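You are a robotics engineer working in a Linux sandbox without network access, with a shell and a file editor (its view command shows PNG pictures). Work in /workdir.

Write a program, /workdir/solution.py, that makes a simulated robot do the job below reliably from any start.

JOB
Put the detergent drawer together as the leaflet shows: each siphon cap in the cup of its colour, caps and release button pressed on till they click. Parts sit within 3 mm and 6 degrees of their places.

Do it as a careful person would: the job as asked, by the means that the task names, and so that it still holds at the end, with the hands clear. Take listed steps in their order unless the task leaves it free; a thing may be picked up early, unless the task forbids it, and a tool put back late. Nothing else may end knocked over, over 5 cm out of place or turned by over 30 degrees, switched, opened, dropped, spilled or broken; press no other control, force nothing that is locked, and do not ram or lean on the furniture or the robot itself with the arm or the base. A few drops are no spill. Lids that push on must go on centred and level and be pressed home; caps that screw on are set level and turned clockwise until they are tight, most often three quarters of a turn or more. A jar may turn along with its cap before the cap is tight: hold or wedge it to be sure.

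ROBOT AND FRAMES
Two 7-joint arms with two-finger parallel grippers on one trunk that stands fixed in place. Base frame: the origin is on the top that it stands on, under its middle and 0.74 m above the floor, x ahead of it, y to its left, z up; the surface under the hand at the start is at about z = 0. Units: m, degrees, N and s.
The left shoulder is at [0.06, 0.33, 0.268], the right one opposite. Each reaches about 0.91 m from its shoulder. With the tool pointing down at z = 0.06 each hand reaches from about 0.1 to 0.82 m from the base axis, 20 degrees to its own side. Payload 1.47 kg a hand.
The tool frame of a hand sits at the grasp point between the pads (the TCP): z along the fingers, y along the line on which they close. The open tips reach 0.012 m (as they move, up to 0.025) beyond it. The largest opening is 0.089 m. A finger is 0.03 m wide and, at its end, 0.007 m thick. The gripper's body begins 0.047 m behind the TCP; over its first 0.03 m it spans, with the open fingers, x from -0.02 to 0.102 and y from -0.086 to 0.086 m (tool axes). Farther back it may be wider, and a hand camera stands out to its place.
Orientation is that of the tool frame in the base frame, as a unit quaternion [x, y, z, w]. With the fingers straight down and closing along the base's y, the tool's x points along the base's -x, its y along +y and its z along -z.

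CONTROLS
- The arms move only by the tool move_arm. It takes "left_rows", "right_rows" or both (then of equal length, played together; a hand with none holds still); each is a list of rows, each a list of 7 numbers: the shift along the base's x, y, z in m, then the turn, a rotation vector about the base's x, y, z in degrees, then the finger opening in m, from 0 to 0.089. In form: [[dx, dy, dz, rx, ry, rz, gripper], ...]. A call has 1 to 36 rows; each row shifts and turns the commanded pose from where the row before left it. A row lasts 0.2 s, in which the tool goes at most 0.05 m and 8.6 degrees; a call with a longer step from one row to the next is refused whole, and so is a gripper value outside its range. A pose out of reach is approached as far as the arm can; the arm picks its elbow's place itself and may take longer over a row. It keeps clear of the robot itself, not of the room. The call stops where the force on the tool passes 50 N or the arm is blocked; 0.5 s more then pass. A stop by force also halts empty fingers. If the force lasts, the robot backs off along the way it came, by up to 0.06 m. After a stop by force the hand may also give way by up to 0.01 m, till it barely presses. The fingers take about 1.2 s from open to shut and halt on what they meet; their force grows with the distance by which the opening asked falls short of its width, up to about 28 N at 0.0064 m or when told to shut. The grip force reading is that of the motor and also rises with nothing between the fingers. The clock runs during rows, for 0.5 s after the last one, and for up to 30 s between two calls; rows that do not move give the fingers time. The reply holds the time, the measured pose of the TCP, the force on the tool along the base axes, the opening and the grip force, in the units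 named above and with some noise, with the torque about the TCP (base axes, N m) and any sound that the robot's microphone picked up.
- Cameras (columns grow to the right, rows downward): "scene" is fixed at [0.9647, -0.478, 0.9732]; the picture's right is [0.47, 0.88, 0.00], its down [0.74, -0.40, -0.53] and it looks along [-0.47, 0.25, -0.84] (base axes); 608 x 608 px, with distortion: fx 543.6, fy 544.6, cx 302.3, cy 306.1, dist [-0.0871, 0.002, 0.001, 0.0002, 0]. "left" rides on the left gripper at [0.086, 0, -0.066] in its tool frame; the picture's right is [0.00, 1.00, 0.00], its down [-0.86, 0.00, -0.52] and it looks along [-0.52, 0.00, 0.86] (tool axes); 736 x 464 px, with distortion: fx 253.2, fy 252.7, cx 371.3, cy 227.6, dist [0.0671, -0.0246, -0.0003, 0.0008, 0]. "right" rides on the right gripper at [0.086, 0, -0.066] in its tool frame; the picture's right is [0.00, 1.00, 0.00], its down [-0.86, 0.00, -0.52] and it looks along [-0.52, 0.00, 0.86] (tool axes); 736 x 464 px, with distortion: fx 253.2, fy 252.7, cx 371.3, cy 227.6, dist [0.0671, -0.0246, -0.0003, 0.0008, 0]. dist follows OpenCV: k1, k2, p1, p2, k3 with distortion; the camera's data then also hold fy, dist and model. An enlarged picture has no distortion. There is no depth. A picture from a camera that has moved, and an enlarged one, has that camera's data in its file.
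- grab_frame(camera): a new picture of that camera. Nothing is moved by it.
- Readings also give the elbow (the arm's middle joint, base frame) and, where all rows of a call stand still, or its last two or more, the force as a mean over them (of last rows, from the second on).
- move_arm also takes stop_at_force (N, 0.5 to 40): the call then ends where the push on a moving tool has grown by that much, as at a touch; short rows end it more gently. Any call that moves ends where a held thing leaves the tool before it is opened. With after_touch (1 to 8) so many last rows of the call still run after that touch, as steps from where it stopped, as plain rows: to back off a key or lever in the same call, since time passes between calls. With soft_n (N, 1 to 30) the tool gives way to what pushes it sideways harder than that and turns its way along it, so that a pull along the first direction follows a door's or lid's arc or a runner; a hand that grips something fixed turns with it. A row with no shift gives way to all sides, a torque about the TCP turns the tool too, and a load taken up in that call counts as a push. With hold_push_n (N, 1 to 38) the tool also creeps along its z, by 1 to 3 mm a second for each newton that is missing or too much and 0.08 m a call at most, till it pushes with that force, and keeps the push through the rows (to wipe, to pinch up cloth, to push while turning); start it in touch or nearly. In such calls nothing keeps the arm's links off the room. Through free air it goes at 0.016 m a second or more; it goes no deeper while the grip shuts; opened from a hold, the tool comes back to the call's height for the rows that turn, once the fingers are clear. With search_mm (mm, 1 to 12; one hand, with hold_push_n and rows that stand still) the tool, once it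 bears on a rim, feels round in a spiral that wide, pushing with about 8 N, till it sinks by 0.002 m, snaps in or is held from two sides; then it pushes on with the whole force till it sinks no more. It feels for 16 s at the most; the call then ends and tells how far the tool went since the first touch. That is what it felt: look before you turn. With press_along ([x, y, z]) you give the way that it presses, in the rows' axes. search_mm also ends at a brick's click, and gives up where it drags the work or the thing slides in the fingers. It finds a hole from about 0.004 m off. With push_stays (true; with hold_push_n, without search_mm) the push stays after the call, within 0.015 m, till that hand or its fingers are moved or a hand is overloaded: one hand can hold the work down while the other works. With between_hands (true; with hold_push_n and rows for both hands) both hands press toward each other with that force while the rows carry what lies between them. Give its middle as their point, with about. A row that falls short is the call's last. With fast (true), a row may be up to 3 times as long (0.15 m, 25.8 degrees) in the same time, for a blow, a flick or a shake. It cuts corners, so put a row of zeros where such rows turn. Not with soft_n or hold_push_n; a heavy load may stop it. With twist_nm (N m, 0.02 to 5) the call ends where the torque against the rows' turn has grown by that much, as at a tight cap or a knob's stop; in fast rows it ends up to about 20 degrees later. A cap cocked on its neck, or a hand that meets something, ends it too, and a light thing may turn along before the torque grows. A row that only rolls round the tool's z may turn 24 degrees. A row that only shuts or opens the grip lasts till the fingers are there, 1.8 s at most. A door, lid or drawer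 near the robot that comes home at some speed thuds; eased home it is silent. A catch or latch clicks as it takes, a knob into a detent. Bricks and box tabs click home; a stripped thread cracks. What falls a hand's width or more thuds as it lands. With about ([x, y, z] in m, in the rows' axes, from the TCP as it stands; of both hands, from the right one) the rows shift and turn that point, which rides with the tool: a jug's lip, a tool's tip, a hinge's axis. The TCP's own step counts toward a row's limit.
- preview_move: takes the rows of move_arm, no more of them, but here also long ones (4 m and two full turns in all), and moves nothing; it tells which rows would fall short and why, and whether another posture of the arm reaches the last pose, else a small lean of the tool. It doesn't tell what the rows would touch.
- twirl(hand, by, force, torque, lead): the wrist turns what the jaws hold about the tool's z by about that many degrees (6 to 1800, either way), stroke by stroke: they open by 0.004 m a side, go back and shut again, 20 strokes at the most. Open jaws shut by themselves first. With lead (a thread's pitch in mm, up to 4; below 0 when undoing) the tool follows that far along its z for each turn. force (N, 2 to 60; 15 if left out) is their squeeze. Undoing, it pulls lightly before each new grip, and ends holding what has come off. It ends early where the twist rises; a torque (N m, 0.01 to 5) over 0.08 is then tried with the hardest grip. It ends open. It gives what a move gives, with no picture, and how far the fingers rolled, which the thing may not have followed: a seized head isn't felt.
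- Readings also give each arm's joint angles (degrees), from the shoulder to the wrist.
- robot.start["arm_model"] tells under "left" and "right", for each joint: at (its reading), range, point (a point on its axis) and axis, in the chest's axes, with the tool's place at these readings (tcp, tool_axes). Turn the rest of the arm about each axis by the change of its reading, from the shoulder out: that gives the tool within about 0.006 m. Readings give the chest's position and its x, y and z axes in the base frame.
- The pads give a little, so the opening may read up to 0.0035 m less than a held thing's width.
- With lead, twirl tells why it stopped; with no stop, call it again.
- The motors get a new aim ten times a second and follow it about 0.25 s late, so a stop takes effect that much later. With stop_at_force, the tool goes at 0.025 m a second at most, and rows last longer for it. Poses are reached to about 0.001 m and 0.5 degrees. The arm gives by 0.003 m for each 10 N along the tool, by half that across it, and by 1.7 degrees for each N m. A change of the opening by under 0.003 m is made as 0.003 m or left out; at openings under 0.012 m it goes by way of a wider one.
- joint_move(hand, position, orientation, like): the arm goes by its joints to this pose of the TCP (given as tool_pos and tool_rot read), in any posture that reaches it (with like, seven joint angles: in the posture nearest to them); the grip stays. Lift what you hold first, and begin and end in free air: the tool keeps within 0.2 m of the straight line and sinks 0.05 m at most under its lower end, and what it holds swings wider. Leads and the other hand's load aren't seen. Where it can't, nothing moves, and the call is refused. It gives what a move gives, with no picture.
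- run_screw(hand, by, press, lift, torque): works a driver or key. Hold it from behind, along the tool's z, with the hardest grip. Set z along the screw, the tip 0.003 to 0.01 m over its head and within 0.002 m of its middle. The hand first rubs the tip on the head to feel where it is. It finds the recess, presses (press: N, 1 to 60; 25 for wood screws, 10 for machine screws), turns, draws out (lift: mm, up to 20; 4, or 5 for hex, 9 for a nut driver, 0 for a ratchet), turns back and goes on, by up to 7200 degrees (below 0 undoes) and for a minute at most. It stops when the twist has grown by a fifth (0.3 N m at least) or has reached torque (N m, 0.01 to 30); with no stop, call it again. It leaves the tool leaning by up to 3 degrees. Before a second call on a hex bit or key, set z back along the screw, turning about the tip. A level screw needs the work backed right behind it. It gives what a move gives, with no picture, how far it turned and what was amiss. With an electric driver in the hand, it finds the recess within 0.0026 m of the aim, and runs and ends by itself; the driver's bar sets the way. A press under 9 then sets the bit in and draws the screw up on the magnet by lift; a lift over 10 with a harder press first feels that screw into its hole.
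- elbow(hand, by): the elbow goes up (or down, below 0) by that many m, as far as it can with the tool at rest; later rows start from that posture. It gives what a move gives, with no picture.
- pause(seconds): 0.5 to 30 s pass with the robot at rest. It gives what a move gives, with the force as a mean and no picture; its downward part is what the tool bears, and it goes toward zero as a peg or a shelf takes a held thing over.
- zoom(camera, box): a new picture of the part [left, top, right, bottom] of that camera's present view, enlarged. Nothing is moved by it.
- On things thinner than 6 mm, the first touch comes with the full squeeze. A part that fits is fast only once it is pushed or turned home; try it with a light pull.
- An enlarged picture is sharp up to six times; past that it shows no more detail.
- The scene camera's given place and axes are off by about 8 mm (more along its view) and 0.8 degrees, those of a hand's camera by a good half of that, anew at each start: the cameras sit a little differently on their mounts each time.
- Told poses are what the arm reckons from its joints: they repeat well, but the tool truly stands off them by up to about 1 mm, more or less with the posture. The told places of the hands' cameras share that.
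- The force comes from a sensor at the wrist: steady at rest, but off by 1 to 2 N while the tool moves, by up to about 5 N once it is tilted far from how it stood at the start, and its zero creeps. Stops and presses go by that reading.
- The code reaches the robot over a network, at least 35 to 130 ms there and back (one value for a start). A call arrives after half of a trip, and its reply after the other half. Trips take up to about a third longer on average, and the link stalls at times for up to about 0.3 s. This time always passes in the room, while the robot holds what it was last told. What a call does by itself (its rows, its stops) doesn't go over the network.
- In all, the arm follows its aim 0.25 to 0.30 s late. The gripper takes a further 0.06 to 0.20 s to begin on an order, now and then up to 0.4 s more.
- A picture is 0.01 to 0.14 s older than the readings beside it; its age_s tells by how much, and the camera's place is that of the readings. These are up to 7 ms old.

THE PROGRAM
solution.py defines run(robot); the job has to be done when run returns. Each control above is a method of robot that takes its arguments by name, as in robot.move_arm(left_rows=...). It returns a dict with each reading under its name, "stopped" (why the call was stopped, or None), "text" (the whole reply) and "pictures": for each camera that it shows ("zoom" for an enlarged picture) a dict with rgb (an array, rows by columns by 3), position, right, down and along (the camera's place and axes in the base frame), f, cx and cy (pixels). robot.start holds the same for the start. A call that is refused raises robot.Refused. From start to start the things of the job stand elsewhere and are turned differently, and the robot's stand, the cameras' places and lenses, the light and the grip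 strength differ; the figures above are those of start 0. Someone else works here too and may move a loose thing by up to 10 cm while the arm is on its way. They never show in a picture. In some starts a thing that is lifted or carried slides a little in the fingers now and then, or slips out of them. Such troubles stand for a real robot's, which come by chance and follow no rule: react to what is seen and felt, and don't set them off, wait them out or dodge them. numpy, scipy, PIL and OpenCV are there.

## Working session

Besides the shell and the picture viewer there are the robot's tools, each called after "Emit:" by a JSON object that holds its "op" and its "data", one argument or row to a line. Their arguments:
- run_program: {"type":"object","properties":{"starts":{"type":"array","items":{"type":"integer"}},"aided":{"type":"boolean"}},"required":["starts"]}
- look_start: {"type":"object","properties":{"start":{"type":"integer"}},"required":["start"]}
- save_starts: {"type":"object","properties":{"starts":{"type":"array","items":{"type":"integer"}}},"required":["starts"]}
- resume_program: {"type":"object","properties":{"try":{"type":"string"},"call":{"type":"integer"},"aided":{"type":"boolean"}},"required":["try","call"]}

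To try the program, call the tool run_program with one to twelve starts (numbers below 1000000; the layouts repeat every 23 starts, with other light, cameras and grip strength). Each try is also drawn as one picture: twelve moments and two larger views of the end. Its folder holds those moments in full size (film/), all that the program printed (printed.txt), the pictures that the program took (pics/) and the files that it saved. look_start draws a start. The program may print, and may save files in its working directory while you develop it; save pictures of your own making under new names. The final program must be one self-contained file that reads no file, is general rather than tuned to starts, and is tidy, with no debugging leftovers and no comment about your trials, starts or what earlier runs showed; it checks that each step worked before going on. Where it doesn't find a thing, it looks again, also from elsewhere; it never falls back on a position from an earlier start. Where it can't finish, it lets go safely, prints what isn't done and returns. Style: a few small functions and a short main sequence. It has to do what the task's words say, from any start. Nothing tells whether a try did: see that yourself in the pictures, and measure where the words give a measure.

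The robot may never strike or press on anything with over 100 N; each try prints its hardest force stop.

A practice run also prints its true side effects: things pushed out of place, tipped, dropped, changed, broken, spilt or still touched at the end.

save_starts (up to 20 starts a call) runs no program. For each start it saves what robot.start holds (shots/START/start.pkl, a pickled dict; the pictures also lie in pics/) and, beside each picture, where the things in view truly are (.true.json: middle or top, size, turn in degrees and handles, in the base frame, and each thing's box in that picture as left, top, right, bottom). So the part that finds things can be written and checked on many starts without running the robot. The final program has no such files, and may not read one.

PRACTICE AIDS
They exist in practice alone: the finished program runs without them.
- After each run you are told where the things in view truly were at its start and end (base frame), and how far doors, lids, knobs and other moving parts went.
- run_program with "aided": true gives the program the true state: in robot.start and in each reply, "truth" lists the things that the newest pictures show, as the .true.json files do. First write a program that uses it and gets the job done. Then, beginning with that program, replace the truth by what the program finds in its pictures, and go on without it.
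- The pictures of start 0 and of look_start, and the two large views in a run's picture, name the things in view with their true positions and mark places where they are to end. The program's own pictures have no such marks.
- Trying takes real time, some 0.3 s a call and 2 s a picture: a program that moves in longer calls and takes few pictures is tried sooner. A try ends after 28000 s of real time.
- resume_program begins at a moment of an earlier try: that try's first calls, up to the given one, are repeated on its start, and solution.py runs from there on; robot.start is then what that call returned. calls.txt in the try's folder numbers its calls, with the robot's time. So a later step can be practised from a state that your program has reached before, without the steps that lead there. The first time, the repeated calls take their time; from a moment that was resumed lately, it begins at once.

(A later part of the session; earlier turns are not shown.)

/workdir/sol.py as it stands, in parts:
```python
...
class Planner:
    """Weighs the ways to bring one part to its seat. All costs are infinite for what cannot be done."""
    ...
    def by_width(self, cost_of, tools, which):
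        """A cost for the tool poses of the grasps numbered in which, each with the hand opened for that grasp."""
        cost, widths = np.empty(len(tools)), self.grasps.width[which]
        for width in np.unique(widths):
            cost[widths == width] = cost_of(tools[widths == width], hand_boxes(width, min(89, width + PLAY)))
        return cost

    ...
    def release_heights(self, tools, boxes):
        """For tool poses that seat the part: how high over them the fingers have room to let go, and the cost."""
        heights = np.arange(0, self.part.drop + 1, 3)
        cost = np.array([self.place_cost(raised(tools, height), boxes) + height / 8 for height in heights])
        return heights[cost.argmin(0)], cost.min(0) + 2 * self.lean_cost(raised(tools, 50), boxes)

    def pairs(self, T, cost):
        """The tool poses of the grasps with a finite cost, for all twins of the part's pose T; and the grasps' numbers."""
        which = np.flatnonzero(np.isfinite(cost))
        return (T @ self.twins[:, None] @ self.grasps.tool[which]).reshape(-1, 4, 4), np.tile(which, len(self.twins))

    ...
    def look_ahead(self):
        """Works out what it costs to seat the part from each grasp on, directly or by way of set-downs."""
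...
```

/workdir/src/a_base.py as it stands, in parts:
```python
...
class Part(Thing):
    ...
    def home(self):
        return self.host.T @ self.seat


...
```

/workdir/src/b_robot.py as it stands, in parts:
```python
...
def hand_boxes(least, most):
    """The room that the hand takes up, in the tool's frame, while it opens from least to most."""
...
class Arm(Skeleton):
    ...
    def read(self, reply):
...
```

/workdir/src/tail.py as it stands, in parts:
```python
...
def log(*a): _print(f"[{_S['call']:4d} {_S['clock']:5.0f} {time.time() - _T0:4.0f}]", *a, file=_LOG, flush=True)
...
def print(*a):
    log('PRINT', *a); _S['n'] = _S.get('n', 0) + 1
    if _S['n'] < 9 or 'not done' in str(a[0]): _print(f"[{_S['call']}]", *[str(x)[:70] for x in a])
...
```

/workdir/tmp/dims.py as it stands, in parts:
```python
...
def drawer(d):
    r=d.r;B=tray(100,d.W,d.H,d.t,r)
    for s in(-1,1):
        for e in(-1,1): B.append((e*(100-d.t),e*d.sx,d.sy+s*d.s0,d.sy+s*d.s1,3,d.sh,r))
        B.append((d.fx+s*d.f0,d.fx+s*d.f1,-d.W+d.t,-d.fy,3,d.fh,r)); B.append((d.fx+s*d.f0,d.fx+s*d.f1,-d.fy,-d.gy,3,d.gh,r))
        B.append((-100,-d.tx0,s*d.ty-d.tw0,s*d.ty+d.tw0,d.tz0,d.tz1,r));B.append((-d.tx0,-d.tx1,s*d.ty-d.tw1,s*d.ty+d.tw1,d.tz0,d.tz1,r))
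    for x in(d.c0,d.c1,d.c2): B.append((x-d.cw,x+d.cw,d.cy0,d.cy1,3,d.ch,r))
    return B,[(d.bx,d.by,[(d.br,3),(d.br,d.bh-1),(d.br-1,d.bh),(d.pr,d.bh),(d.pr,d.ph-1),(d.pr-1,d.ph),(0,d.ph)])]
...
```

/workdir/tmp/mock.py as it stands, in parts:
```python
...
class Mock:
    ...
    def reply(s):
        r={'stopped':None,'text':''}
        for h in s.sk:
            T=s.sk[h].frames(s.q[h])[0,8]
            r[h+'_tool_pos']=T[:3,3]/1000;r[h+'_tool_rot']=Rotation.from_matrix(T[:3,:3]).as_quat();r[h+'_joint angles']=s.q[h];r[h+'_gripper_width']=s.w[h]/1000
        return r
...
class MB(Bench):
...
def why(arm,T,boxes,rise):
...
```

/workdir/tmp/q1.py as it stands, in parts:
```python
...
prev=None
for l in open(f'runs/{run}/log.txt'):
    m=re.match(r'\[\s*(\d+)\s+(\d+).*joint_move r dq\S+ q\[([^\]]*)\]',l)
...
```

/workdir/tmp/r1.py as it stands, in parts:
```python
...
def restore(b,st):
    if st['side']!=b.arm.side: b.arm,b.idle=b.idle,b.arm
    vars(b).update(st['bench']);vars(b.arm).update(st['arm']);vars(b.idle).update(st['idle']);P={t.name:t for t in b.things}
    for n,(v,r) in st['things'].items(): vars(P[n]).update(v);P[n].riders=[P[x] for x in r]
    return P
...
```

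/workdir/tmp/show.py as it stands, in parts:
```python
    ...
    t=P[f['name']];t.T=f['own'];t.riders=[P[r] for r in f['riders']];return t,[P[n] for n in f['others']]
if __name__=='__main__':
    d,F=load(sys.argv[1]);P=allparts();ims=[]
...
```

```bash
cd /workdir && cat tmp/mock.py; ls runs/027_start132/state_* | tr '\n' ' '; grep "zoom" runs/027_start135/log.txt | awk -F'[][ ]+' '$2==167' | cut -c1-60; W=150 tmp/lg 027_start132 268 275 | grep -v "fit "
```

```text
from common import *
sol.time=type('t',(),{'sleep':staticmethod(lambda s:None)})
class Mock:
    class Refused(Exception): pass
    def __init__(s,i):
        s.start=pickle.load(open(f'shots/{i}/start.pkl','rb'));s.sk={h:Skeleton(h) for h in('left','right')}
        s.q={h:np.array(s.start[h+'_joint angles']) for h in s.sk};s.w={h:89 for h in s.sk};s.clock=0;s.hold=0;s.jm=0
    def reply(s):
        r={'stopped':None,'text':''}
        for h in s.sk:
            T=s.sk[h].frames(s.q[h])[0,8]
            r[h+'_tool_pos']=T[:3,3]/1000;r[h+'_tool_rot']=Rotation.from_matrix(T[:3,:3]).as_quat();r[h+'_joint angles']=s.q[h];r[h+'_gripper_width']=s.w[h]/1000
        return r
    def move_arm(s,**k):
        for h in s.sk:
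            if h+'_rows' not in k: continue
            T=s.sk[h].frames(s.q[h])[0,8]
            assert 1<=len(k[h+'_rows'])<=36
            for r in k[h+'_rows']:
                r=np.array(r);assert norm(r[:3])<=.05 and (norm(r[3:6])<=8.6 or norm(r[:5])==0 and abs(r[5])<24),r
                T=moved(T,1000*r[:3],r[3:6],T[:3,3]);q,ok=s.sk[h].solve(T[None],s.q[h][None],6);s.q[h]=q[0]
                if not ok[0]: print('   !! row short',h,T[:3,3],q[0])
                s.w[h]=max(r[6]*1000,s.hold)
            n=len(k[h+'_rows'])
        s.clock+=.2*n+.6
        return s.reply()
    def preview_move(s,**k): return {'text':''}
    def joint_move(s,hand,position,orientation,like):
        s.clock+=1+abs(np.array(like)-s.q[hand]).max()/52;s.q[hand]=np.array(like);s.jm+=1;return s.reply()
def lean(T): return round(float(np.degrees(np.arccos(np.clip(-T[2,2],-1,1)))))
class MB(Bench):
    def view(s,*a,**k): s.robot.clock+=.3;return None
    def look(s,t): return True
    def track(s,*a): return True
TABLES=pickle.load(open('tmp/tables.pkl','rb'))
def setup(i,rng=None):
    R=Mock(i);b=MB(R);P={t.name:t for t in b.things};tr=truth(i,P)
    for n,t in P.items():
        if n in tr: t.seen_at(tr[n])
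    b.leaflet=tr['leaflet'];b.table=TABLES.get(i%23) or (pose(b.leaflet[:3,3],np.round(difference(np.eye(4),b.leaflet)[1]/45)*45),as_boxes([(-720,720,-530,310,0,0)]));b.fence()
    divider, flap = b.parts[:2]
    b.block.seen_at(flap.T @ pose([0, 22 * np.sign(carry(inv(flap.T), divider.centre())[0, 1]), -8]))
    for a in (b.arm,b.idle): a.move(raised(a.T,450-a.T[2,3]))
    spots=np.array([[*t.centre(),1] for t in b.parts if t.colour!='white'])
    if spots[:,1].sum()<0: b.arm,b.idle=b.idle,b.arm
    b.park(spots)
    return R,b,P
def why(arm,T,boxes,rise):
    print('tool',T[:3,3],'x',T[:3,0],'z',T[:3,2],'r',norm(T[:2,3]-arm.base[:2]).round())
    q,ok=arm.postures(raised(T,rise)[None],arm.q)
    for k in range(len(q)):
        qq=q[k:k+1];out=f' {int(ok[k])} {qq[0].round()}'
        for sh in(1,.5,0):
            qq,o=arm.solve(raised(T,rise*sh)[None],qq,4);arm.clearance(qq,boxes);out+=f' | {int(o[0])} sl{np.minimum(qq-JOINT_LOW,JOINT_HIGH-qq).min():.0f} {arm.gaps[:,0].clip(max=99).astype(int)}'
        print(out)
runs/027_start132/state_124.pkl runs/027_start132/state_148.pkl runs/027_start132/state_224.pkl runs/027_start132/state_274.pkl runs/027_start132/state_45.pkl runs/027_start132/state_69.pkl runs/027_start132/state_92.pkl [ 167   261  786]  zoom right pic 70 [264  19 475 152]
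[268 436 1255] -> True 4.6 [-0.5 1.2 3.8]
[268 436 1255] PRESS green cap
[269 439 1260] mv r n1 d[0. 0. 0.] o0.0 -> p [296.9 -503.6 115.6] F [-0.4 -0.3 -0.3] w0.0 g21.4 
[270 440 1262] joint_move r dq1.9 q[-34 -30 -3 161 0 48 -20] -> p [292.4 -502. 135.] F [0. -0.4 -0.2] w0.0 g21.4 
[271 442 1267] mv r n7 d[-0.3 0.1 -49.5] r[0. 0.2 -0.1] o0.0 -> p [292.5 -502. 84.8] F [-0.2 -0.2 -0.1] w0.0 g21.5 
[272 446 1278] mv r n19 d[0. 0. -29.1] o0.0 saf=25 -> p [293.2 -502.7 76.9] F [-0.2 -0.9 1.5] w0.0 g21.5 heard: snap / stopped in row 13 (right hand):
[273 447 1282] mv r n3 d[0. 0. 38.] o0.0 -> p [291.9 -501.6 114.5] F [-0.2 -0.3 -0.4] w0.0 g21.6 
[274 449 1286] mv r n1 d[0. 0. 0.] o89.0 -> p [292.3 -501.7 114.6] F [-0.1 -0.4 -0.3] w88.8 g0.1 
[274 449 1286] -> True
[274 449 1286] FIT_PART cover
[274 449 1286] PICK_UP
[274 449 1286] APPROACH
[274 449 1286] FETCH
[274 449 1286] PARK
[275 451 1291] joint_move r dq0.3 q[-36 -48 -10 143 -23 80 12] -> p [190. -578.1 317.5] F [-0.5 -0.9 0.6] w88.8 g0.0 
```

```bash
cd /workdir && cat > tmp/r2.py <<'EOF'
from mock import *
from r1 import restore
import re
def load(run,call):
    S=pickle.load(open(f'runs/{run}/state_{call}.pkl','rb'));st=S['bench']
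    R=Mock(0);b=MB(R);P=restore(b,st)
    for arm in (b.arm,b.idle):
        ls=[l for l in open(f'runs/{run}/log.txt') if 'joint_move '+arm.side[0] in l and int(l[1:5])<=call]
        q=np.array(ls[-1].split(' q[')[1].split(']')[0].split(),float);R.q[arm.side]=q;arm.read(R.reply())
    return R,b,P
if __name__=='__main__':
    R,b,P=load('027_start132',274);part=P['cover'];pl=Planner(b,part);pl.look_ahead()
    print('finite direct',np.isfinite(pl.direct).sum(),'stands',pl.stand_cost)
    g=pl.grasps;steep=-g.tool[:,2,2]>.99
    tools,which=pl.pairs(part.home(),np.where(steep,0,np.inf));c=pl.by_width(lambda *a:pl.release_heights(*a)[1],tools,which)
    print(np.unique(np.c_[g.width[which],np.isfinite(c)],axis=0,return_counts=True))
    seen=set()
    for k in np.flatnonzero(np.isfinite(c)):
        key=(g.width[which[k]],*tools[k,:3,0].round(1))
        if key not in seen:
            seen.add(key);why(b.arm,tools[k],hand_boxes(g.width[which[k]],g.width[which[k]]+8),135-tools[k,2,3])
    print(len(seen))
EOF
python3 tmp/r2.py 2>&1 | cut -c1-200 | head -50; python3 tmp/show.py 027_start135 70 m
```

```text
finite direct 46 stands [1.87  inf  inf  inf]
(array([[ 6.,  0.],
       [ 6.,  1.],
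       [36.,  0.],
       [53.,  0.]]), array([ 14,  46,  60, 240]))
tool [ 302.74 -448.43   75.6 ] x [ 0.96 -0.28  0.  ] z [ 0. -0. -1.] r 270.0
 1 [-30. -34.   4. 163.   3.  50. -11.] | 1 sl14 [99 89 99 99 99 99 99 99] | 1 sl11 [99 82 99 99 99 99 99 99] | 1 sl9 [99 76 99 99 99 99 99 99]
 1 [-26. -34.   0. 164.  -0.  50.  -9.] | 1 sl13 [99 89 99 99 99 99 99 99] | 1 sl11 [99 82 99 99 99 99 99 99] | 1 sl9 [99 76 99 99 99 99 99 99]
 1 [-54. -38.  30. 163.  23.  54. -27.] | 1 sl14 [99 71 99 99 99 99 99 99] | 1 sl12 [99 61 99 99 99 99 99 99] | 1 sl10 [99 52 99 99 99 99 99 99]
 1 [  2. -38. -30. 163. -23.  54.   8.] | 1 sl14 [99 91 99 99 99 99 99 99] | 1 sl12 [99 85 99 99 99 99 99 99] | 1 sl10 [99 79 99 99 99 99 99 99]
 1 [-64. -42.  39. 162.  30.  57. -34.] | 1 sl15 [99 62 99 99 99 99 99 99] | 1 sl13 [99 51 99 99 99 99 99 99] | 1 sl11 [99 41 99 99 99 99 99 99]
 1 [ 12. -42. -39. 162. -30.  57.  15.] | 1 sl15 [99 93 99 99 99 99 99 99] | 1 sl13 [99 86 99 99 99 99 99 99] | 1 sl11 [99 82 99 99 99 99 99 99]
 0 [ -98.   -5.   69.  135. -172.  -46.  163.] | 0 sl0 [99 99 83 99 99 99 99 99] | 0 sl-7 [99 99 95 99 99 99 99 99] | 0 sl-10 [99 99 99 99 99 99 99 99]
 0 [ 45.  -5. -68. 135. 172. -46. 178.] | 0 sl-7 [99 99 99 99 99 99 99 99] | 0 sl0 [99 99 99 99 99 99 99 99] | 0 sl0 [99 99 99 99 99 99 99 99]
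 1 [-122.  -34.   76.  139. -140.  -57.  123.] | 1 sl32 [99 99 81 99 99 99 99 99] | 1 sl35 [99 93 88 99 99 99 99 99] | 1 sl34 [99 87 99 99 99 99 99 99]
 1 [  71.  -34.  -76.  139.  140.  -57. -142.] | 1 sl30 [99 99 99 99 99 99 99 99] | 1 sl32 [99 99 99 99 99 99 99 99] | 1 sl34 [99 99 99 99 99 99 99 99]
tool [ 320.   -453.56   75.64] x [-0.96  0.28 -0.  ] z [ 0. -0. -1.] r 288.0
 1 [-29. -29.   4. 160.   3.  49. 169.] | 1 sl3 [99 97 99 99 99 99 99 99] | 1 sl3 [99 90 99 99 99 99 99 99] | 1 sl3 [99 86 99 99 99 99 99 99]
 1 [-25. -29.   0. 160.  -0.  49. 171.] | 1 sl1 [99 97 99 99 99 99 99 99] | 1 sl1 [99 90 99 99 99 99 99 99] | 1 sl1 [99 86 99 99 99 99 99 99]
 1 [-55. -34.  31. 160.  21.  52. 154.] | 1 sl17 [99 78 98 99 99 99 99 99] | 1 sl15 [99 68 99 99 99 99 99 99] | 1 sl13 [99 60 99 99 99 99 99 99]
 1 [   5.  -33.  -31.  160.  -21.   52. -172.] | 1 sl0 [99 99 99 99 99 99 99 99] | 1 sl-0 [99 92 99 99 99 99 99 99] | 1 sl-1 [99 88 99 99 99 99 99 99]
 1 [-65. -37.  41. 159.  29.  54. 148.] | 1 sl18 [99 69 86 99 99 99 99 99] | 1 sl16 [99 58 95 99 99 99 99 99] | 1 sl14 [99 48 99 99 99 99 99 99]
 1 [  14.  -37.  -41.  159.  -29.   55. -166.] | 1 sl6 [99 99 99 99 99 99 99 99] | 1 sl6 [99 94 99 99 99 99 99 99] | 1 sl6 [99 90 99 99 99 99 99 99]
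 0 [ -81.    3.   57.  131. -172.  -48.   -5.] | 0 sl0 [99 99 66 99 99 99 99 99] | 0 sl0 [99 99 82 99 99 99 99 99] | 0 sl0 [99 99 99 99 99 99 99 99]
 0 [ 31.   3. -58. 131. 172. -48. -12.] | 0 sl0 [99 99 99 99 99 99 99 99] | 0 sl0 [99 99 99 99 99 99 99 99] | 0 sl0 [99 99 99 99 99 99 99 99]
 1 [-127.  -34.   81.  136. -139.  -58.  -55.] | 1 sl33 [99 99 53 99 99 99 99 99] | 1 sl35 [99 99 67 99 99 99 99 99] | 1 sl35 [99 98 86 99 99 99 99 99]
 1 [ 76. -34. -81. 136. 139. -58.  38.] | 1 sl33 [99 99 99 99 99 99 99 99] | 1 sl35 [99 99 99 99 99 99 99 99] | 1 sl38 [99 99 99 99 99 99 99 99]
2
```

```bash
cd /workdir && grep "cover" runs/027_start132/log.txt | head -8 | cut -c1-200; cat > tmp/r3.py <<'EOF'
from r2 import *
R,b,P=load('027_start132',274)
print(P['cover'].T.round(2))
for part in b.parts:
    b.drawer.riders=[];pl=Planner(b,part)
    for o in b.parts:
        o.known=b.parts.index(o)<b.parts.index(part)
        if o.known:o.T=o.home()
    pl.look_ahead();print(part.name,[(s[2,:3].round(2).tolist(),round(float(c),1)) for s,c in zip(part.stands,pl.stand_cost)])
EOF
python3 tmp/r3.py
```

```text
[  28    47  124] IDENTIFY ['divider', 'cover', 'front'] [ 358.9 -146.3   18. ]
[  29    47  128]    rec cover q0.69 e168 c[ 359.  -142.7   20.2] yaw-43.6 z[0.59, 0.62, -0.52] ERR[ 171.  -128.7   11.2] yaw-40.0 tilt0
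[  30    51  135] IDENTIFY ['divider', 'cover'] [194.7 -23.2  18. ]
[  31    51  139]    rec cover q0.79 e241 c[189.7 -10.2   8.7] yaw-39.4 z[0.15, -0.12, -0.98] ERR[ 1.7  3.8 -0.3] yaw-40.0 tilt0
[ 274   449 1286] FIT_PART cover
[ 283   462 1312] PRINT cover: no way there
[ 308   528 1492] PRINT cover: no way to take it
[ 309   530 1496] PRINT cover: no way to take it
[[  0.76  -0.63   0.15 188.38]
 [ -0.62  -0.77  -0.12  -9.12]
 [  0.19   0.    -0.98  17.57]
 [  0.     0.     0.     1.  ]]
divider [([0.0, 1.0, 0.0], inf)]
flap [([-0.0, -1.0, 0.0], inf)]
blue cup [([0.0, 0.0, 1.0], 2.4), ([1.0, 0.0, 0.0], 11.2), ([0.0, 1.0, 0.0], 11.0), ([-0.0, -1.0, 0.0], 11.0), ([-1.0, 0.0, 0.0], 11.2), ([-0.0, 0.0, -1.0], 19.6)]
green cup [([0.0, 0.0, 1.0], 3.2), ([1.0, 0.0, 0.0], 11.8), ([0.0, 1.0, 0.0], 11.6), ([-0.0, -1.0, 0.0], 11.6), ([-1.0, 0.0, 0.0], 11.8), ([-0.0, 0.0, -1.0], 20.2)]
blue cap [([0.0, 0.0, 1.0], 2.9), ([1.0, 0.0, 0.0], 11.3), ([-0.0, 0.0, -1.0], 22.7)]
green cap [([0.0, 0.0, 1.0], 2.6), ([1.0, 0.0, 0.0], 11.0), ([-0.0, 0.0, -1.0], 22.5)]
cover [([0.0, 0.0, 1.0], 1.9), ([0.0, 0.85, -0.52], inf), ([-0.0, -0.85, -0.52], inf), ([0.19, 0.0, -0.98], inf)]
button [([0.0, 0.0, 1.0], 3.1), ([1.0, 0.0, 0.0], 13.4), ([-0.0, 0.0, -1.0], 25.7)]
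front [([0.0, 0.0, 1.0], 3.9), ([0.99, 0.0, 0.16], 15.6), ([-1.0, 0.0, 0.0], 19.2), ([-0.0, 0.0, -1.0], inf)]
```

View /workdir/tmp/v.png

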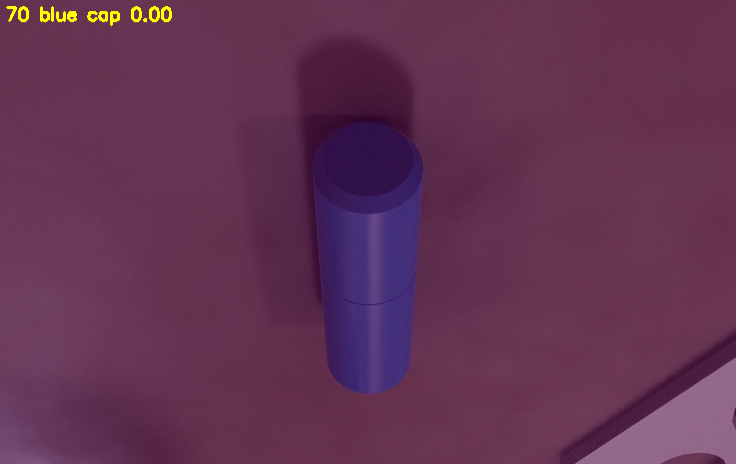

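```bash
cd /workdir && W=175 tmp/lg 027_start133 92 118 | grep -v "rivals\|FACE\|joint_move r" | cut -c1-175 | head -40; grep "UNEARTH" runs/027_start134/log.txt | cut -c1-170
```

```text
[92 148 432] mv r n1 d[0. 0. 0.] o0.0 -> p [434. -423.4 71.7] F [0.2 -0.2 0.2] w23.9 g28.0 
[93 149 437] mv r n6 d[0. 0. 82.4] o0.0 -> p [434. -423.1 154.1] F [0.1 -0.2 0.1] w23.9 g28.0 
[94 149 439] fit flap q1.00 e139 c[434.1 -421.5 117.1] yaw-54.1 z[-0.0, -0.01, 1.0] d[-0.1 0.3 0.1] r[0.1 0. -0.] ERR[0.1 1.5 0.1] yaw36.0 tilt0
[94 149 439] grasp w 24.0 cost 2.2 onward 1.5 lean 0.0
[94 149 439] INSERT flap
[95 151 444] PRINT flap: it has slipped out of the fingers
[95 151 444] RECOVER
[96 152 447] mv r n1 d[0. 0. 0.] o8.0 -> p [348.1 -318.6 158.7] F [0.3 -0.1 0.2] w8.1 g0.1 
[97 154 450] mv r n1 d[0. 0. 0.] o89.0 -> p [348.2 -318.5 158.6] F [0.1 -0.3 0.1] w88.7 g0.1 
[97 154 450] RUMMAGE flap [347.2 -317.1 18.]
[103 163 477] fit drawer q0.96 e1494 c[273.1 -304.3 23.1] yaw39.6 z[0.0, 0.0, 1.0] d[1. 0.9 -0.] r[-0.1 -0.1 0.2] ERR[0.1 1.7 0.1] yaw39.0 tilt0
[103 163 489] UNEARTH [37, 38, 39] cpu12 flap q0.73 e236 c[379.7 -334.3 27.1] yaw-52.8 z[0.01, -0.02, 1.0] ERR[-0.3 1.7 0.1] yaw37.0 tilt90
[103 163 489] PICK_UP
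[103 163 489] APPROACH
[104 179 519] LOOK flap
[104 179 519] IDENTIFY ['flap'] [379.7 -334.3 27.1]
[105 179 522] fit flap q0.61 e47 c[379.4 -334.8 26.5] yaw-52.8 z[0.02, -0.02, 1.0] d[-0.3 -0.5 -0.5] r[0.2 0.1 0.] ERR[-0.6 1.2 -0.5] yaw37.0 tilt90
[105 179 522] fit flap q0.63 e54 c[379.5 -334.8 26.7] yaw-52.7 z[0.02, -0.02, 1.0] d[-0.2 -0.5 -0.3] r[0.1 0.1 0.1] ERR[-0.5 1.2 -0.3] yaw37.0 tilt90
[107 182 526] mv r n5 d[-0.6 -1.1 -47.] r[0.2 -0. 0.1] o32.0 -> p [379. -337.5 87.2] F [0.3 -0.2 -0.3] w31.6 g0.0 
[108 182 527] fit flap q0.55 e24 c[379.4 -335.2 26.6] yaw-52.9 z[0.02, -0.02, 1.0] d[-0.1 -0.4 -0.1] r[0.2 0.2 -0.2] ERR[-0.6 0.8 -0.4] yaw37.0 tilt90
[108 182 527] fit flap q0.52 e10 c[379.4 -335.2 26.6] yaw-53.0 z[0.02, -0.02, 1.0] d[-0.1 -0.4 -0.1] r[0.1 0.1 -0.2] ERR[-0.6 0.8 -0.4] yaw37.0 tilt90
[108 182 527] PRINT flap: it is not where it was
[108 182 527] RECOVER
[109 183 530] mv r n1 d[0. 0. 0.] o39.6 -> p [379.4 -337.7 88.6] F [0.4 -0.2 0.] w39.7 g0.0 
[110 184 532] mv r n2 d[0. 0. 25.7] o39.6 -> p [379.9 -338.2 113.4] F [0. -0.2 -0.2] w39.7 g0.1 
[111 186 535] mv r n1 d[0. 0. 0.] o89.0 -> p [380.1 -338.1 113.3] F [0.2 -0.1 -0.1] w88.7 g0.0 
[111 186 535] RUMMAGE flap [379.5 -334.8 18.]
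[117 197 564] fit drawer q0.96 e1176 c[272.8 -304.5 23.1] yaw39.6 z[0.0, -0.0, 1.0] d[-0.3 -0.2 0.] r[0.2 0. 0.] ERR[-0.2 1.5 0.1] yaw39.0 tilt0
[117 197 576] UNEARTH [42, 43, 44] cpu12 flap q0.96 e495 c[379.4 -334.4 26.6] yaw-41.7 z[-0.6, 0.8, 0.0] ERR[-0.6 1.6 -0.4] yaw37.0 tilt90
[117 197 576] PICK_UP
[117 197 576] APPROACH
[117 197 579] FETCH
[117 197 579] PARK
[ 171   259  817]    UNEARTH [65, 66, 67] cpu12 green cup q0.97 e1349 c[420.3 418.9  15.8] yaw-92.5 z[-0.0, 0.0, 1.0] ERR[-0.7  1.9 -0.2] yaw-92.0 tilt0
[ 286   468 1408]    UNEARTH [101, 102, 103] cpu14 green cap q0.82 e45 c[403.5 294.6  55.1] yaw56.0 z[0.82, -0.57, -0.07] ERR[-242.5 -249.4   47.1] yaw-66.0 tilt90
[ 295   504 1502]    UNEARTH [105, 106, 107] cpu14 green cap q0.57 e34 c[368.4 262.5  10.3] yaw146.8 z[0.55, 0.83, -0.01] ERR[-277.6 -281.5    2.3] yaw-66.0 tilt90
```

```bash
cd /workdir && wc -l src/* && cat build.sh && cat tmp/sub.py && cat src/a_base.py
```

```text
   325 src/a_base.py
   335 src/b_robot.py
   388 src/c_vision.py
   312 src/d_scene.py
   203 src/e_plan.py
   247 src/f_job.py
   120 src/tail.py
  1930 total
#!/bin/sh
cd /workdir; cat src/[a-z]_*.py > sol.py; cat sol.py src/tail.py > solution.py
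def sub(f,a,b):
    s=open(f).read(); assert s.count(a)==1,(f,a,s.count(a)); open(f,'w').write(s.replace(a,b))
def between(f,a,b,new):
    s=open(f).read(); i=s.index(a); j=s.index(b,i+1) if b else len(s); open(f,'w').write(s[:i]+new+s[j:])
A,B,C,D,E,F,TL=['/workdir/src/'+n+'.py' for n in('a_base','b_robot','c_vision','d_scene','e_plan','f_job','tail')]
"""Puts the detergent drawer together as its leaflet shows. Lengths are in mm, angles in degrees.

Each part is found by fitting a model of its edges to the hand camera's pictures. A grasp is planned that suits
both where the part lies and where it belongs, with a set-down between if need be. The part is lined up in the
hand against the drawer, lowered by feel, and checked by sight.
"""
import contextlib
import itertools
import time
from collections import namedtuple

import cv2
import numpy as np
from scipy.optimize import least_squares
from scipy.spatial import ConvexHull
from scipy.spatial.transform import Rotation

# ---------------------------------------------------------------- geometry

X, Y, Z = np.eye(3)
CORNERS = np.array(list(itertools.product((-1, 1), repeat=3)))
inv = np.linalg.inv
chance = np.random.default_rng(0)


class Setback(Exception):
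    """A step did not work."""


class NoWay(Setback):
    """The arm finds no way to a posture."""


class OutOfReach(Setback):
    """The working arm cannot take a part where it lies."""


def persist(step, tries=3):
    """Does a step again after a setback, till the tries are used up."""
    for _ in range(tries - 1):
        try:
            return step()
        except Setback as setback:
            print(setback)
    return step()


def norm(v):
    return np.sqrt((v * v).sum(-1))


def unit(v):
    return v / np.maximum(norm(v), 1e-9)[..., None]


def pose(place=(0, 0, 0), turn=(0, 0, 0)):
    """4 x 4 matrices from places and rotation vectors."""
    place, turn = np.broadcast_arrays(np.asarray(place, float), np.asarray(turn, float))
    T = np.zeros(place.shape[:-1] + (4, 4))
    T[..., :3, :3] = Rotation.from_rotvec(np.radians(turn).reshape(-1, 3)).as_matrix().reshape(place.shape + (3,))
    T[..., :3, 3], T[..., 3, 3] = place, 1
    return T


def spins(step, axis=Z):
    return pose(turn=np.arange(0, 360, step)[:, None] * axis)


def raised(T, height):
    return pose(np.multiply.outer(height, Z)) @ T


def carry(T, points):
    return np.atleast_2d(points) @ T[..., :3, :3].swapaxes(-1, -2) + T[..., None, :3, 3]


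def difference(A, B):
    """The shift and the turn, in the base's axes, that take pose A to pose B."""
    R = B[..., :3, :3] @ A[..., :3, :3].swapaxes(-1, -2)
    turn = np.degrees(Rotation.from_matrix(R.reshape(-1, 3, 3)).as_rotvec()).reshape(R.shape[:-1])
    return B[..., :3, 3] - A[..., :3, 3], turn


def moved(T, shift, turn, about):
    """Pose T turned about a point and shifted, in the base's axes."""
    return pose(about + shift, turn) @ pose(-about) @ T


def as_boxes(rows):
    """Rows of (x0, x1, y0, y1, z0, z1) as rows of (middle, half size)."""
    ends = np.array([row[:6] for row in rows], float).reshape(-1, 3, 2)
    return np.stack([ends.mean(2), np.ptp(ends, axis=2) / 2], 1)


def corners(boxes):
    return (boxes[:, :1] + boxes[:, 1:] * CORNERS).reshape(-1, 3)


def bounds(points):
    return as_boxes([np.c_[points.min(0), points.max(0)].ravel()])


def lowest(T, boxes):
    return carry(T, corners(boxes))[..., 2].min(-1)


def box_gap(boxes, T, others):
    """How far the boxes, placed by each pose T, stay from the other boxes at least."""
    own = T[:, :3, :3].swapaxes(1, 2)
    crossed = unit(np.cross(own[:, :, None], np.eye(3)).reshape(-1, 9, 3) + 1e-6)
    axes = np.concatenate([own, np.broadcast_to(np.eye(3), own.shape), crossed], 1).swapaxes(1, 2)
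    apart = abs((carry(T, boxes[:, 0]) @ axes)[:, :, None] - (others[:, 0] @ axes)[:, None])
    return (apart - (boxes[:, 1] @ abs(own @ axes))[:, :, None] - (others[:, 1] @ abs(axes))[:, None]).max(3).min((1, 2))


def ball_gap(points, radii, boxes):
    """How far each set of balls stays from the boxes."""
    return np.min([(norm(np.maximum(abs(points - middle) - half, 0)) - radii).min(-1) for middle, half in boxes], 0)


def hidden(points, eye, boxes):
    """Which points have one of the boxes between them and the eye."""
    slope = 1 / (eye - points + 1e-9)[:, None]
    middle, half = (boxes[:, 0] - points[:, None]) * slope, (boxes[:, 1] - .45) * abs(slope)
    enter, leave = (middle - half).max(2), (middle + half).min(2)
    return (enter < leave) & (leave > 0) & (enter < 1)


# ---------------------------------------------------------------- the things

def box_edges(boxes, bevels):
    """Points along the boxes' edges, as rows of (point, stretch of edge, normal, normal, radius, box number)."""
    for number, ((middle, half), bevel) in enumerate(zip(boxes, bevels)):
        for axis, i, j in itertools.product(range(3), (-1, 1), (-1, 1)):
            along, u, v = np.roll(np.eye(3), -axis, 0)
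            count = int(np.clip(half[axis] / 2, 1, 25))
            for t in (np.arange(count) + .5) / count * 2 - 1:
                point = middle + (half - bevel) * (t * along + i * u + j * v)
                beside = point + (bevel + .4 * np.array([[1, -1], [-1, 1], [1, 1]])) @ [i * u, j * v]
                if not (abs(beside[:, None] - boxes[:, 0]) < boxes[:, 1]).all(2).any():
                    yield [*point, *along * 2 * half / count, *i * u, *j * v, bevel, number]


def round_edges(x, y, outline):
    """The same for the rims and flanks of a turned shape, whose outline is a list of (radius, z)."""
    steps = unit(np.diff(outline, axis=0))
    for (radius, z), before, after in zip(outline[1:], steps, steps[1:]):
        if before[0] * after[1] > before[1] * after[0]:
            for out in spins(15)[:, :3, 0]:
                yield [*[x, y, z] + radius * out, *np.cross(Z, out) * radius / 3, *before[1] * out - before[0] * Z,
                       *after[1] * out - after[0] * Z, 0, -1]
    for (radius, low), (upper, high) in zip(outline, outline[1:]):
        if radius == upper:
            for z, i, j in itertools.product(np.arange(low + 1.5, high, 3), (-1, 1), (-1, 1)):
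                yield [x, y, z, *3 * Z, *i * X, *j * Y, radius, -2]


class Thing:
    """A shape of bevelled boxes and turned pieces.

    T is its pose when last seen, and its riders move with it. A thing that is astray may lie in any way.
    """

    def __init__(self, name, colour, boxes=(), rounds=(), symmetry=360):
        self.name, self.colour = name, colour
        self.T, self.known, self.astray, self.riders = None, False, False, []
        self.twins = spins(symmetry)
        shafts = [(x, y, r, low, top) for x, y, outline in rounds
                  for (r, low), (upper, _), (_, top) in zip(outline, outline[1:], outline[2:]) if r == upper and top > low]
        self.boxes, self.cores = (as_boxes([*boxes, *[(x - k * r, x + k * r, y - k * r, y + k * r, low, top)
                                                      for x, y, r, low, top in shafts]]) for k in (1, .7))
        self.solids = [corners(box[None]) for box in self.boxes[:len(boxes)]]
        self.solids += [np.vstack([r * spins(30)[:, :3, 0] + [x, y, z] for z in (low, high)]) for x, y, r, low, high in shafts]
        self.edges = np.array([*box_edges(self.boxes[:len(boxes)], [box[6] for box in boxes]),
                               *[row for shape in rounds for row in round_edges(*shape)]])
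        self.outer = bounds(corners(self.boxes))
        self.middle, self.radius = self.outer[0, 0], norm(self.outer[0, 1])
        self.rests = self.stable_rests()

    def stable_rests(self):
        """The different poses in which the thing can stay on a table, upright first."""
        weight = np.average(self.boxes[:, 0], 0, self.boxes[:, 1].prod(1))
        planes = ConvexHull(corners(self.boxes)).equations
        rests = []
        for *down, offset in sorted(planes.tolist(), key=lambda plane: (round(plane[2], 3), plane[0])):
            rest = pose(-offset * Z, np.degrees(Rotation.align_vectors([-Z], [down])[0].as_rotvec()))
            height = carry(rest, weight)[0, 2]
            foot = weight + height * (np.array(down) + .13 * spins(45)[:, :3, 0] @ rest[:3, :3])
            known = any((self.twins[:, :3, :3] @ down @ -other[2, :3]).max() > .999 for other in rests)
            if (foot @ planes[:, :3].T + planes[:, 3]).max() < .01 and not known:
                rests.append(rest)
        return rests

    def centre(self, T=None):
        return carry(self.T if T is None else T, self.middle)[..., 0, :]

    def seen_at(self, T):
        for rider in self.riders:
            rider.T = T @ inv(self.T) @ rider.T
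        self.T, self.known = T, True

    def twin(self, T, near):
        """Of the poses that are the same as T by symmetry, the one most like near."""
        options = T @ self.twins
        return options[(options[:, :3, :3] * near[:3, :3]).sum((1, 2)).argmax()]

    def flips(self, T):
        """Pose T, and the thing turned end for end in that place."""
        return T @ pose(self.middle, [0 * Z, 180 * X, 180 * Y, 180 * Z][:4 if len(self.twins) == 1 else 2]) @ pose(-self.middle)

    def apart(self, A, B):
        """How far the thing's corners lie apart in two poses."""
        return norm(carry(A - self.twin(B, A), corners(self.outer))).max()

    def edges_facing(self, eyes, rows=slice(None)):
        """For eyes in the thing's frame: its edge points, their normals, which are outline, and which face the eye."""
        points, tangents, first, second = self.edges[rows, :12].reshape(-1, 4, 3).swapaxes(0, 1)
        radius, number = self.edges[rows, 12:].T
        rays = unit(points - eyes)
        facing = (first * rays).sum(-1), (second * rays).sum(-1)
        outline = facing[0] * facing[1] < 0
        across = unit(np.cross(tangents, rays))
        across *= np.sign((across * (first + second)).sum(-1))[..., None]
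        normals = np.where(outline[..., None], across, unit(first + second))
        return points + radius[:, None] * normals, normals, outline, outline | (np.maximum(*facing) < -.1) & (number > -2) & (radius < 2)

    def edges_seen(self, T, eye):
        """At pose T: the edge points that show from the eye, their tangents and normals, and which are outline."""
        eye = carry(inv(T), eye)[0]
        points, normals, outline, shown = self.edges_facing(eye)
        shown &= ~(hidden(points + .2 * normals, eye, self.cores) & (self.edges[:, 13:] != np.arange(len(self.cores)))).any(1)
        return carry(T, points[shown]), self.edges[shown, 3:6] @ T[:3, :3].T, normals[shown] @ T[:3, :3].T, outline[shown]


class Part(Thing):
    """A thing to be fitted.

    seat is its place in the frame of its host, entry how high over the seat it first meets the host, and drop how
    high over the seat it may be let go. Each handle is a closing axis, a box by which the part can be held, and a cost.
    """

    def __init__(self, name, colour, host, seat, entry, drop, handles, clicks=False, **shape):
        super().__init__(name, colour, **shape)
        self.host, self.seat, self.entry, self.drop, self.handles, self.clicks = host, seat, entry, drop, handles, clicks
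        self.stands = list(self.rests)

    def home(self):
        return self.host.T @ self.seat


def tray(x, y, height, floor):
    return [(-x, 3 - x, -y, y, 0, height, .5), (x - 3, x, -y, y, 0, height, .5), (3 - x, x - 3, -y, 3 - y, 0, height, .5),
            (3 - x, x - 3, y - 3, y, 0, height, .5), (3 - x, x - 3, 3 - y, y - 3, 0, floor, .5)]


def post(radius, low, high):
    return [(radius, low), (radius, high - 1), (radius - 1, high)]


def make_drawer():
    boxes = tray(100, 60, 46, 4) + [(x - 1.5, x + 1.5, 9, 57, 4, 16, .5) for x in (54, -6, -90)]
    for s in (-1, 1):
        boxes += [(91 * end, 97 * end, 2.4 * s, 5.4 * s, 4, 46, .5) for end in (-1, 1)]
        boxes += [(40 + 2.4 * s, 40 + 5.4 * s, -57, -51, 4, 46, .5), (40 + 2.4 * s, 40 + 5.4 * s, -51, -8, 4, 14, .5),
                  (-104, -100, 36 * s - 3, 36 * s + 3, 0, 42, .5), (-107, -104, 36 * s - 7, 36 * s + 7, 0, 42, .5)]
    drawer = Thing('drawer', 'white', boxes, [(76, 31, post(9, 4, 26) + post(4, 26, 38) + [(0, 38)])])
    del drawer.rests[1:]
    return drawer


def make_block():
    rails = [(-60, 60, y + 2.4 * s, y + 9 * s, 8, 20, .5) for y in (-22, 22) for s in (-1, 1)]
    return Thing('block', 'table', [(-75, 75, -36, 36, 0, 8, .5), *rails], symmetry=180)


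def make_plate(name, colour, drawer, seat, x, height, tab, top):
    boxes = [(-x, x, -2, 2, 0, height, .5), (-tab, tab, -2, 2, height, top, .5)]
    handles = [(0, boxes[1], 0), (1, (-tab, tab, -2, 2, 0, top), 4), (2, (-tab, tab, -2, 2, 0, top), 3)] + [(0, boxes[0], 2)] * (x < 40)
    part = Part(name, colour, drawer, seat, 42, 12, handles, boxes=boxes, symmetry=180)
    part.rests.insert(0, pose(8 * Z))
    return part


def make_cup(name, colour, drawer, seat, x, stem):
    handles = [(0, (s * x, s * (x - 3), -16, 16, 14, 32), 0) for s in (-1, 1)] + [(1, (stem - 4, stem + 4, -4, 4, 8, 25), 0)]
    handles += [(axis, (-x, x, -26.5, 26.5, 0, 32), 1) for axis in (0, 1)]
    shape = dict(boxes=tray(x, 26.5, 32, 3), rounds=[(stem, 0, post(4, 3, 26) + [(0, 26)])])
    return Part(name, colour, drawer, seat, 56, 9, handles, **shape)


def make_cap(name, colour, host, seat, radius, length, entry):
    outline = [(4.3, 3), (4.3, .9), (5.2, 0), (radius, 0), (radius, length - 1.5), (radius - 1.5, length), (0, length)]
    handles = [(1, (-4, 4, -radius, radius, length - 20, length - 1.5), 0), (1, (-4, 4, -radius, radius, 0, 20), 3),
               (2, (-6, 6, -6, 6, 0, length), 4)]
    return Part(name, colour, host, seat, entry, 9, handles, clicks=True, rounds=[(0, 0, outline)], symmetry=1)


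def make_cover(drawer):
    boxes = [(-70, 70, -26.5, 26.5, 0, 4, 0), (1, 7, -18, 18, 4, 18, 1.3)]
    holes = [(x, 0, [(r + 1, 4), (r, 4), (r, 3)]) for x, r in ((-54, 8.7), (-22, 14.8), (28, 11.8), (55, 8.7))]
    handles = [(0, boxes[1], 0), (1, boxes[1], 3)] + [(1, (x - 20, x + 20, -26.5, 26.5, 0, 4), 3) for x in (-50, 0, 50)]
    return Part('cover', 'white', drawer, pose([-18, 29.5, 36]), 24, 6, handles, boxes=boxes, rounds=holes)


def make_front(drawer):
    boxes = [(-12, 0, -70, 70, 0, 58, 2.5), (-19, -12, -40, 40, 42, 50, 1)]
    for y in (-36, 36):
        boxes += [(0, 7, y + 3.6 * s, y + 10.4 * s, 0, 42, 0) for s in (-1, 1)] + [(0, 7, y - 10.4, y + 10.4, 42, 45, 0)]
    handles = [(0, (-19, 0, -16, 16, 42, 50), 0)] + [(0, (-12, 0, y - 16, y + 16, 40, 56), 0) for y in (-52, 0, 52)]
    handles += [(1, boxes[1], 2), (2, (-10, -2, -16, 16, 0, 58), 2)] + [(1, (0, 7, y - 10.4, y + 10.4, 15, 45), 2) for y in (-36, 36)]
    return Part('front', 'white', drawer, pose([-107.4, 0, .5]), 46, 8, handles, boxes=boxes)


def make_parts(drawer):
    """The parts in the leaflet's order."""
    blue = make_cup('blue cup', 'blue', drawer, pose([-48, 29.5, 4]), 40, -24)
    green = make_cup('green cup', 'green', drawer, pose([24, 29.5, 4]), 28, 13)
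    return [make_plate('divider', 'white', drawer, pose([0, 0, 4]), 96.5, 42, 16, 56),
            make_plate('flap', 'orange', drawer, pose([40, -29.5, 4], 90 * Z), 27, 38, 12, 54),
            blue, green,
            make_cap('blue cap', 'blue', blue, pose([-24, 0, 4]), 8, 44, 22),
            make_cap('green cap', 'green', green, pose([13, 0, 4]), 8, 44, 22),
            make_cover(drawer),
            make_cap('button', 'red', drawer, pose([76, 31, 26]), 9, 26, 13),
            make_front(drawer)]
```

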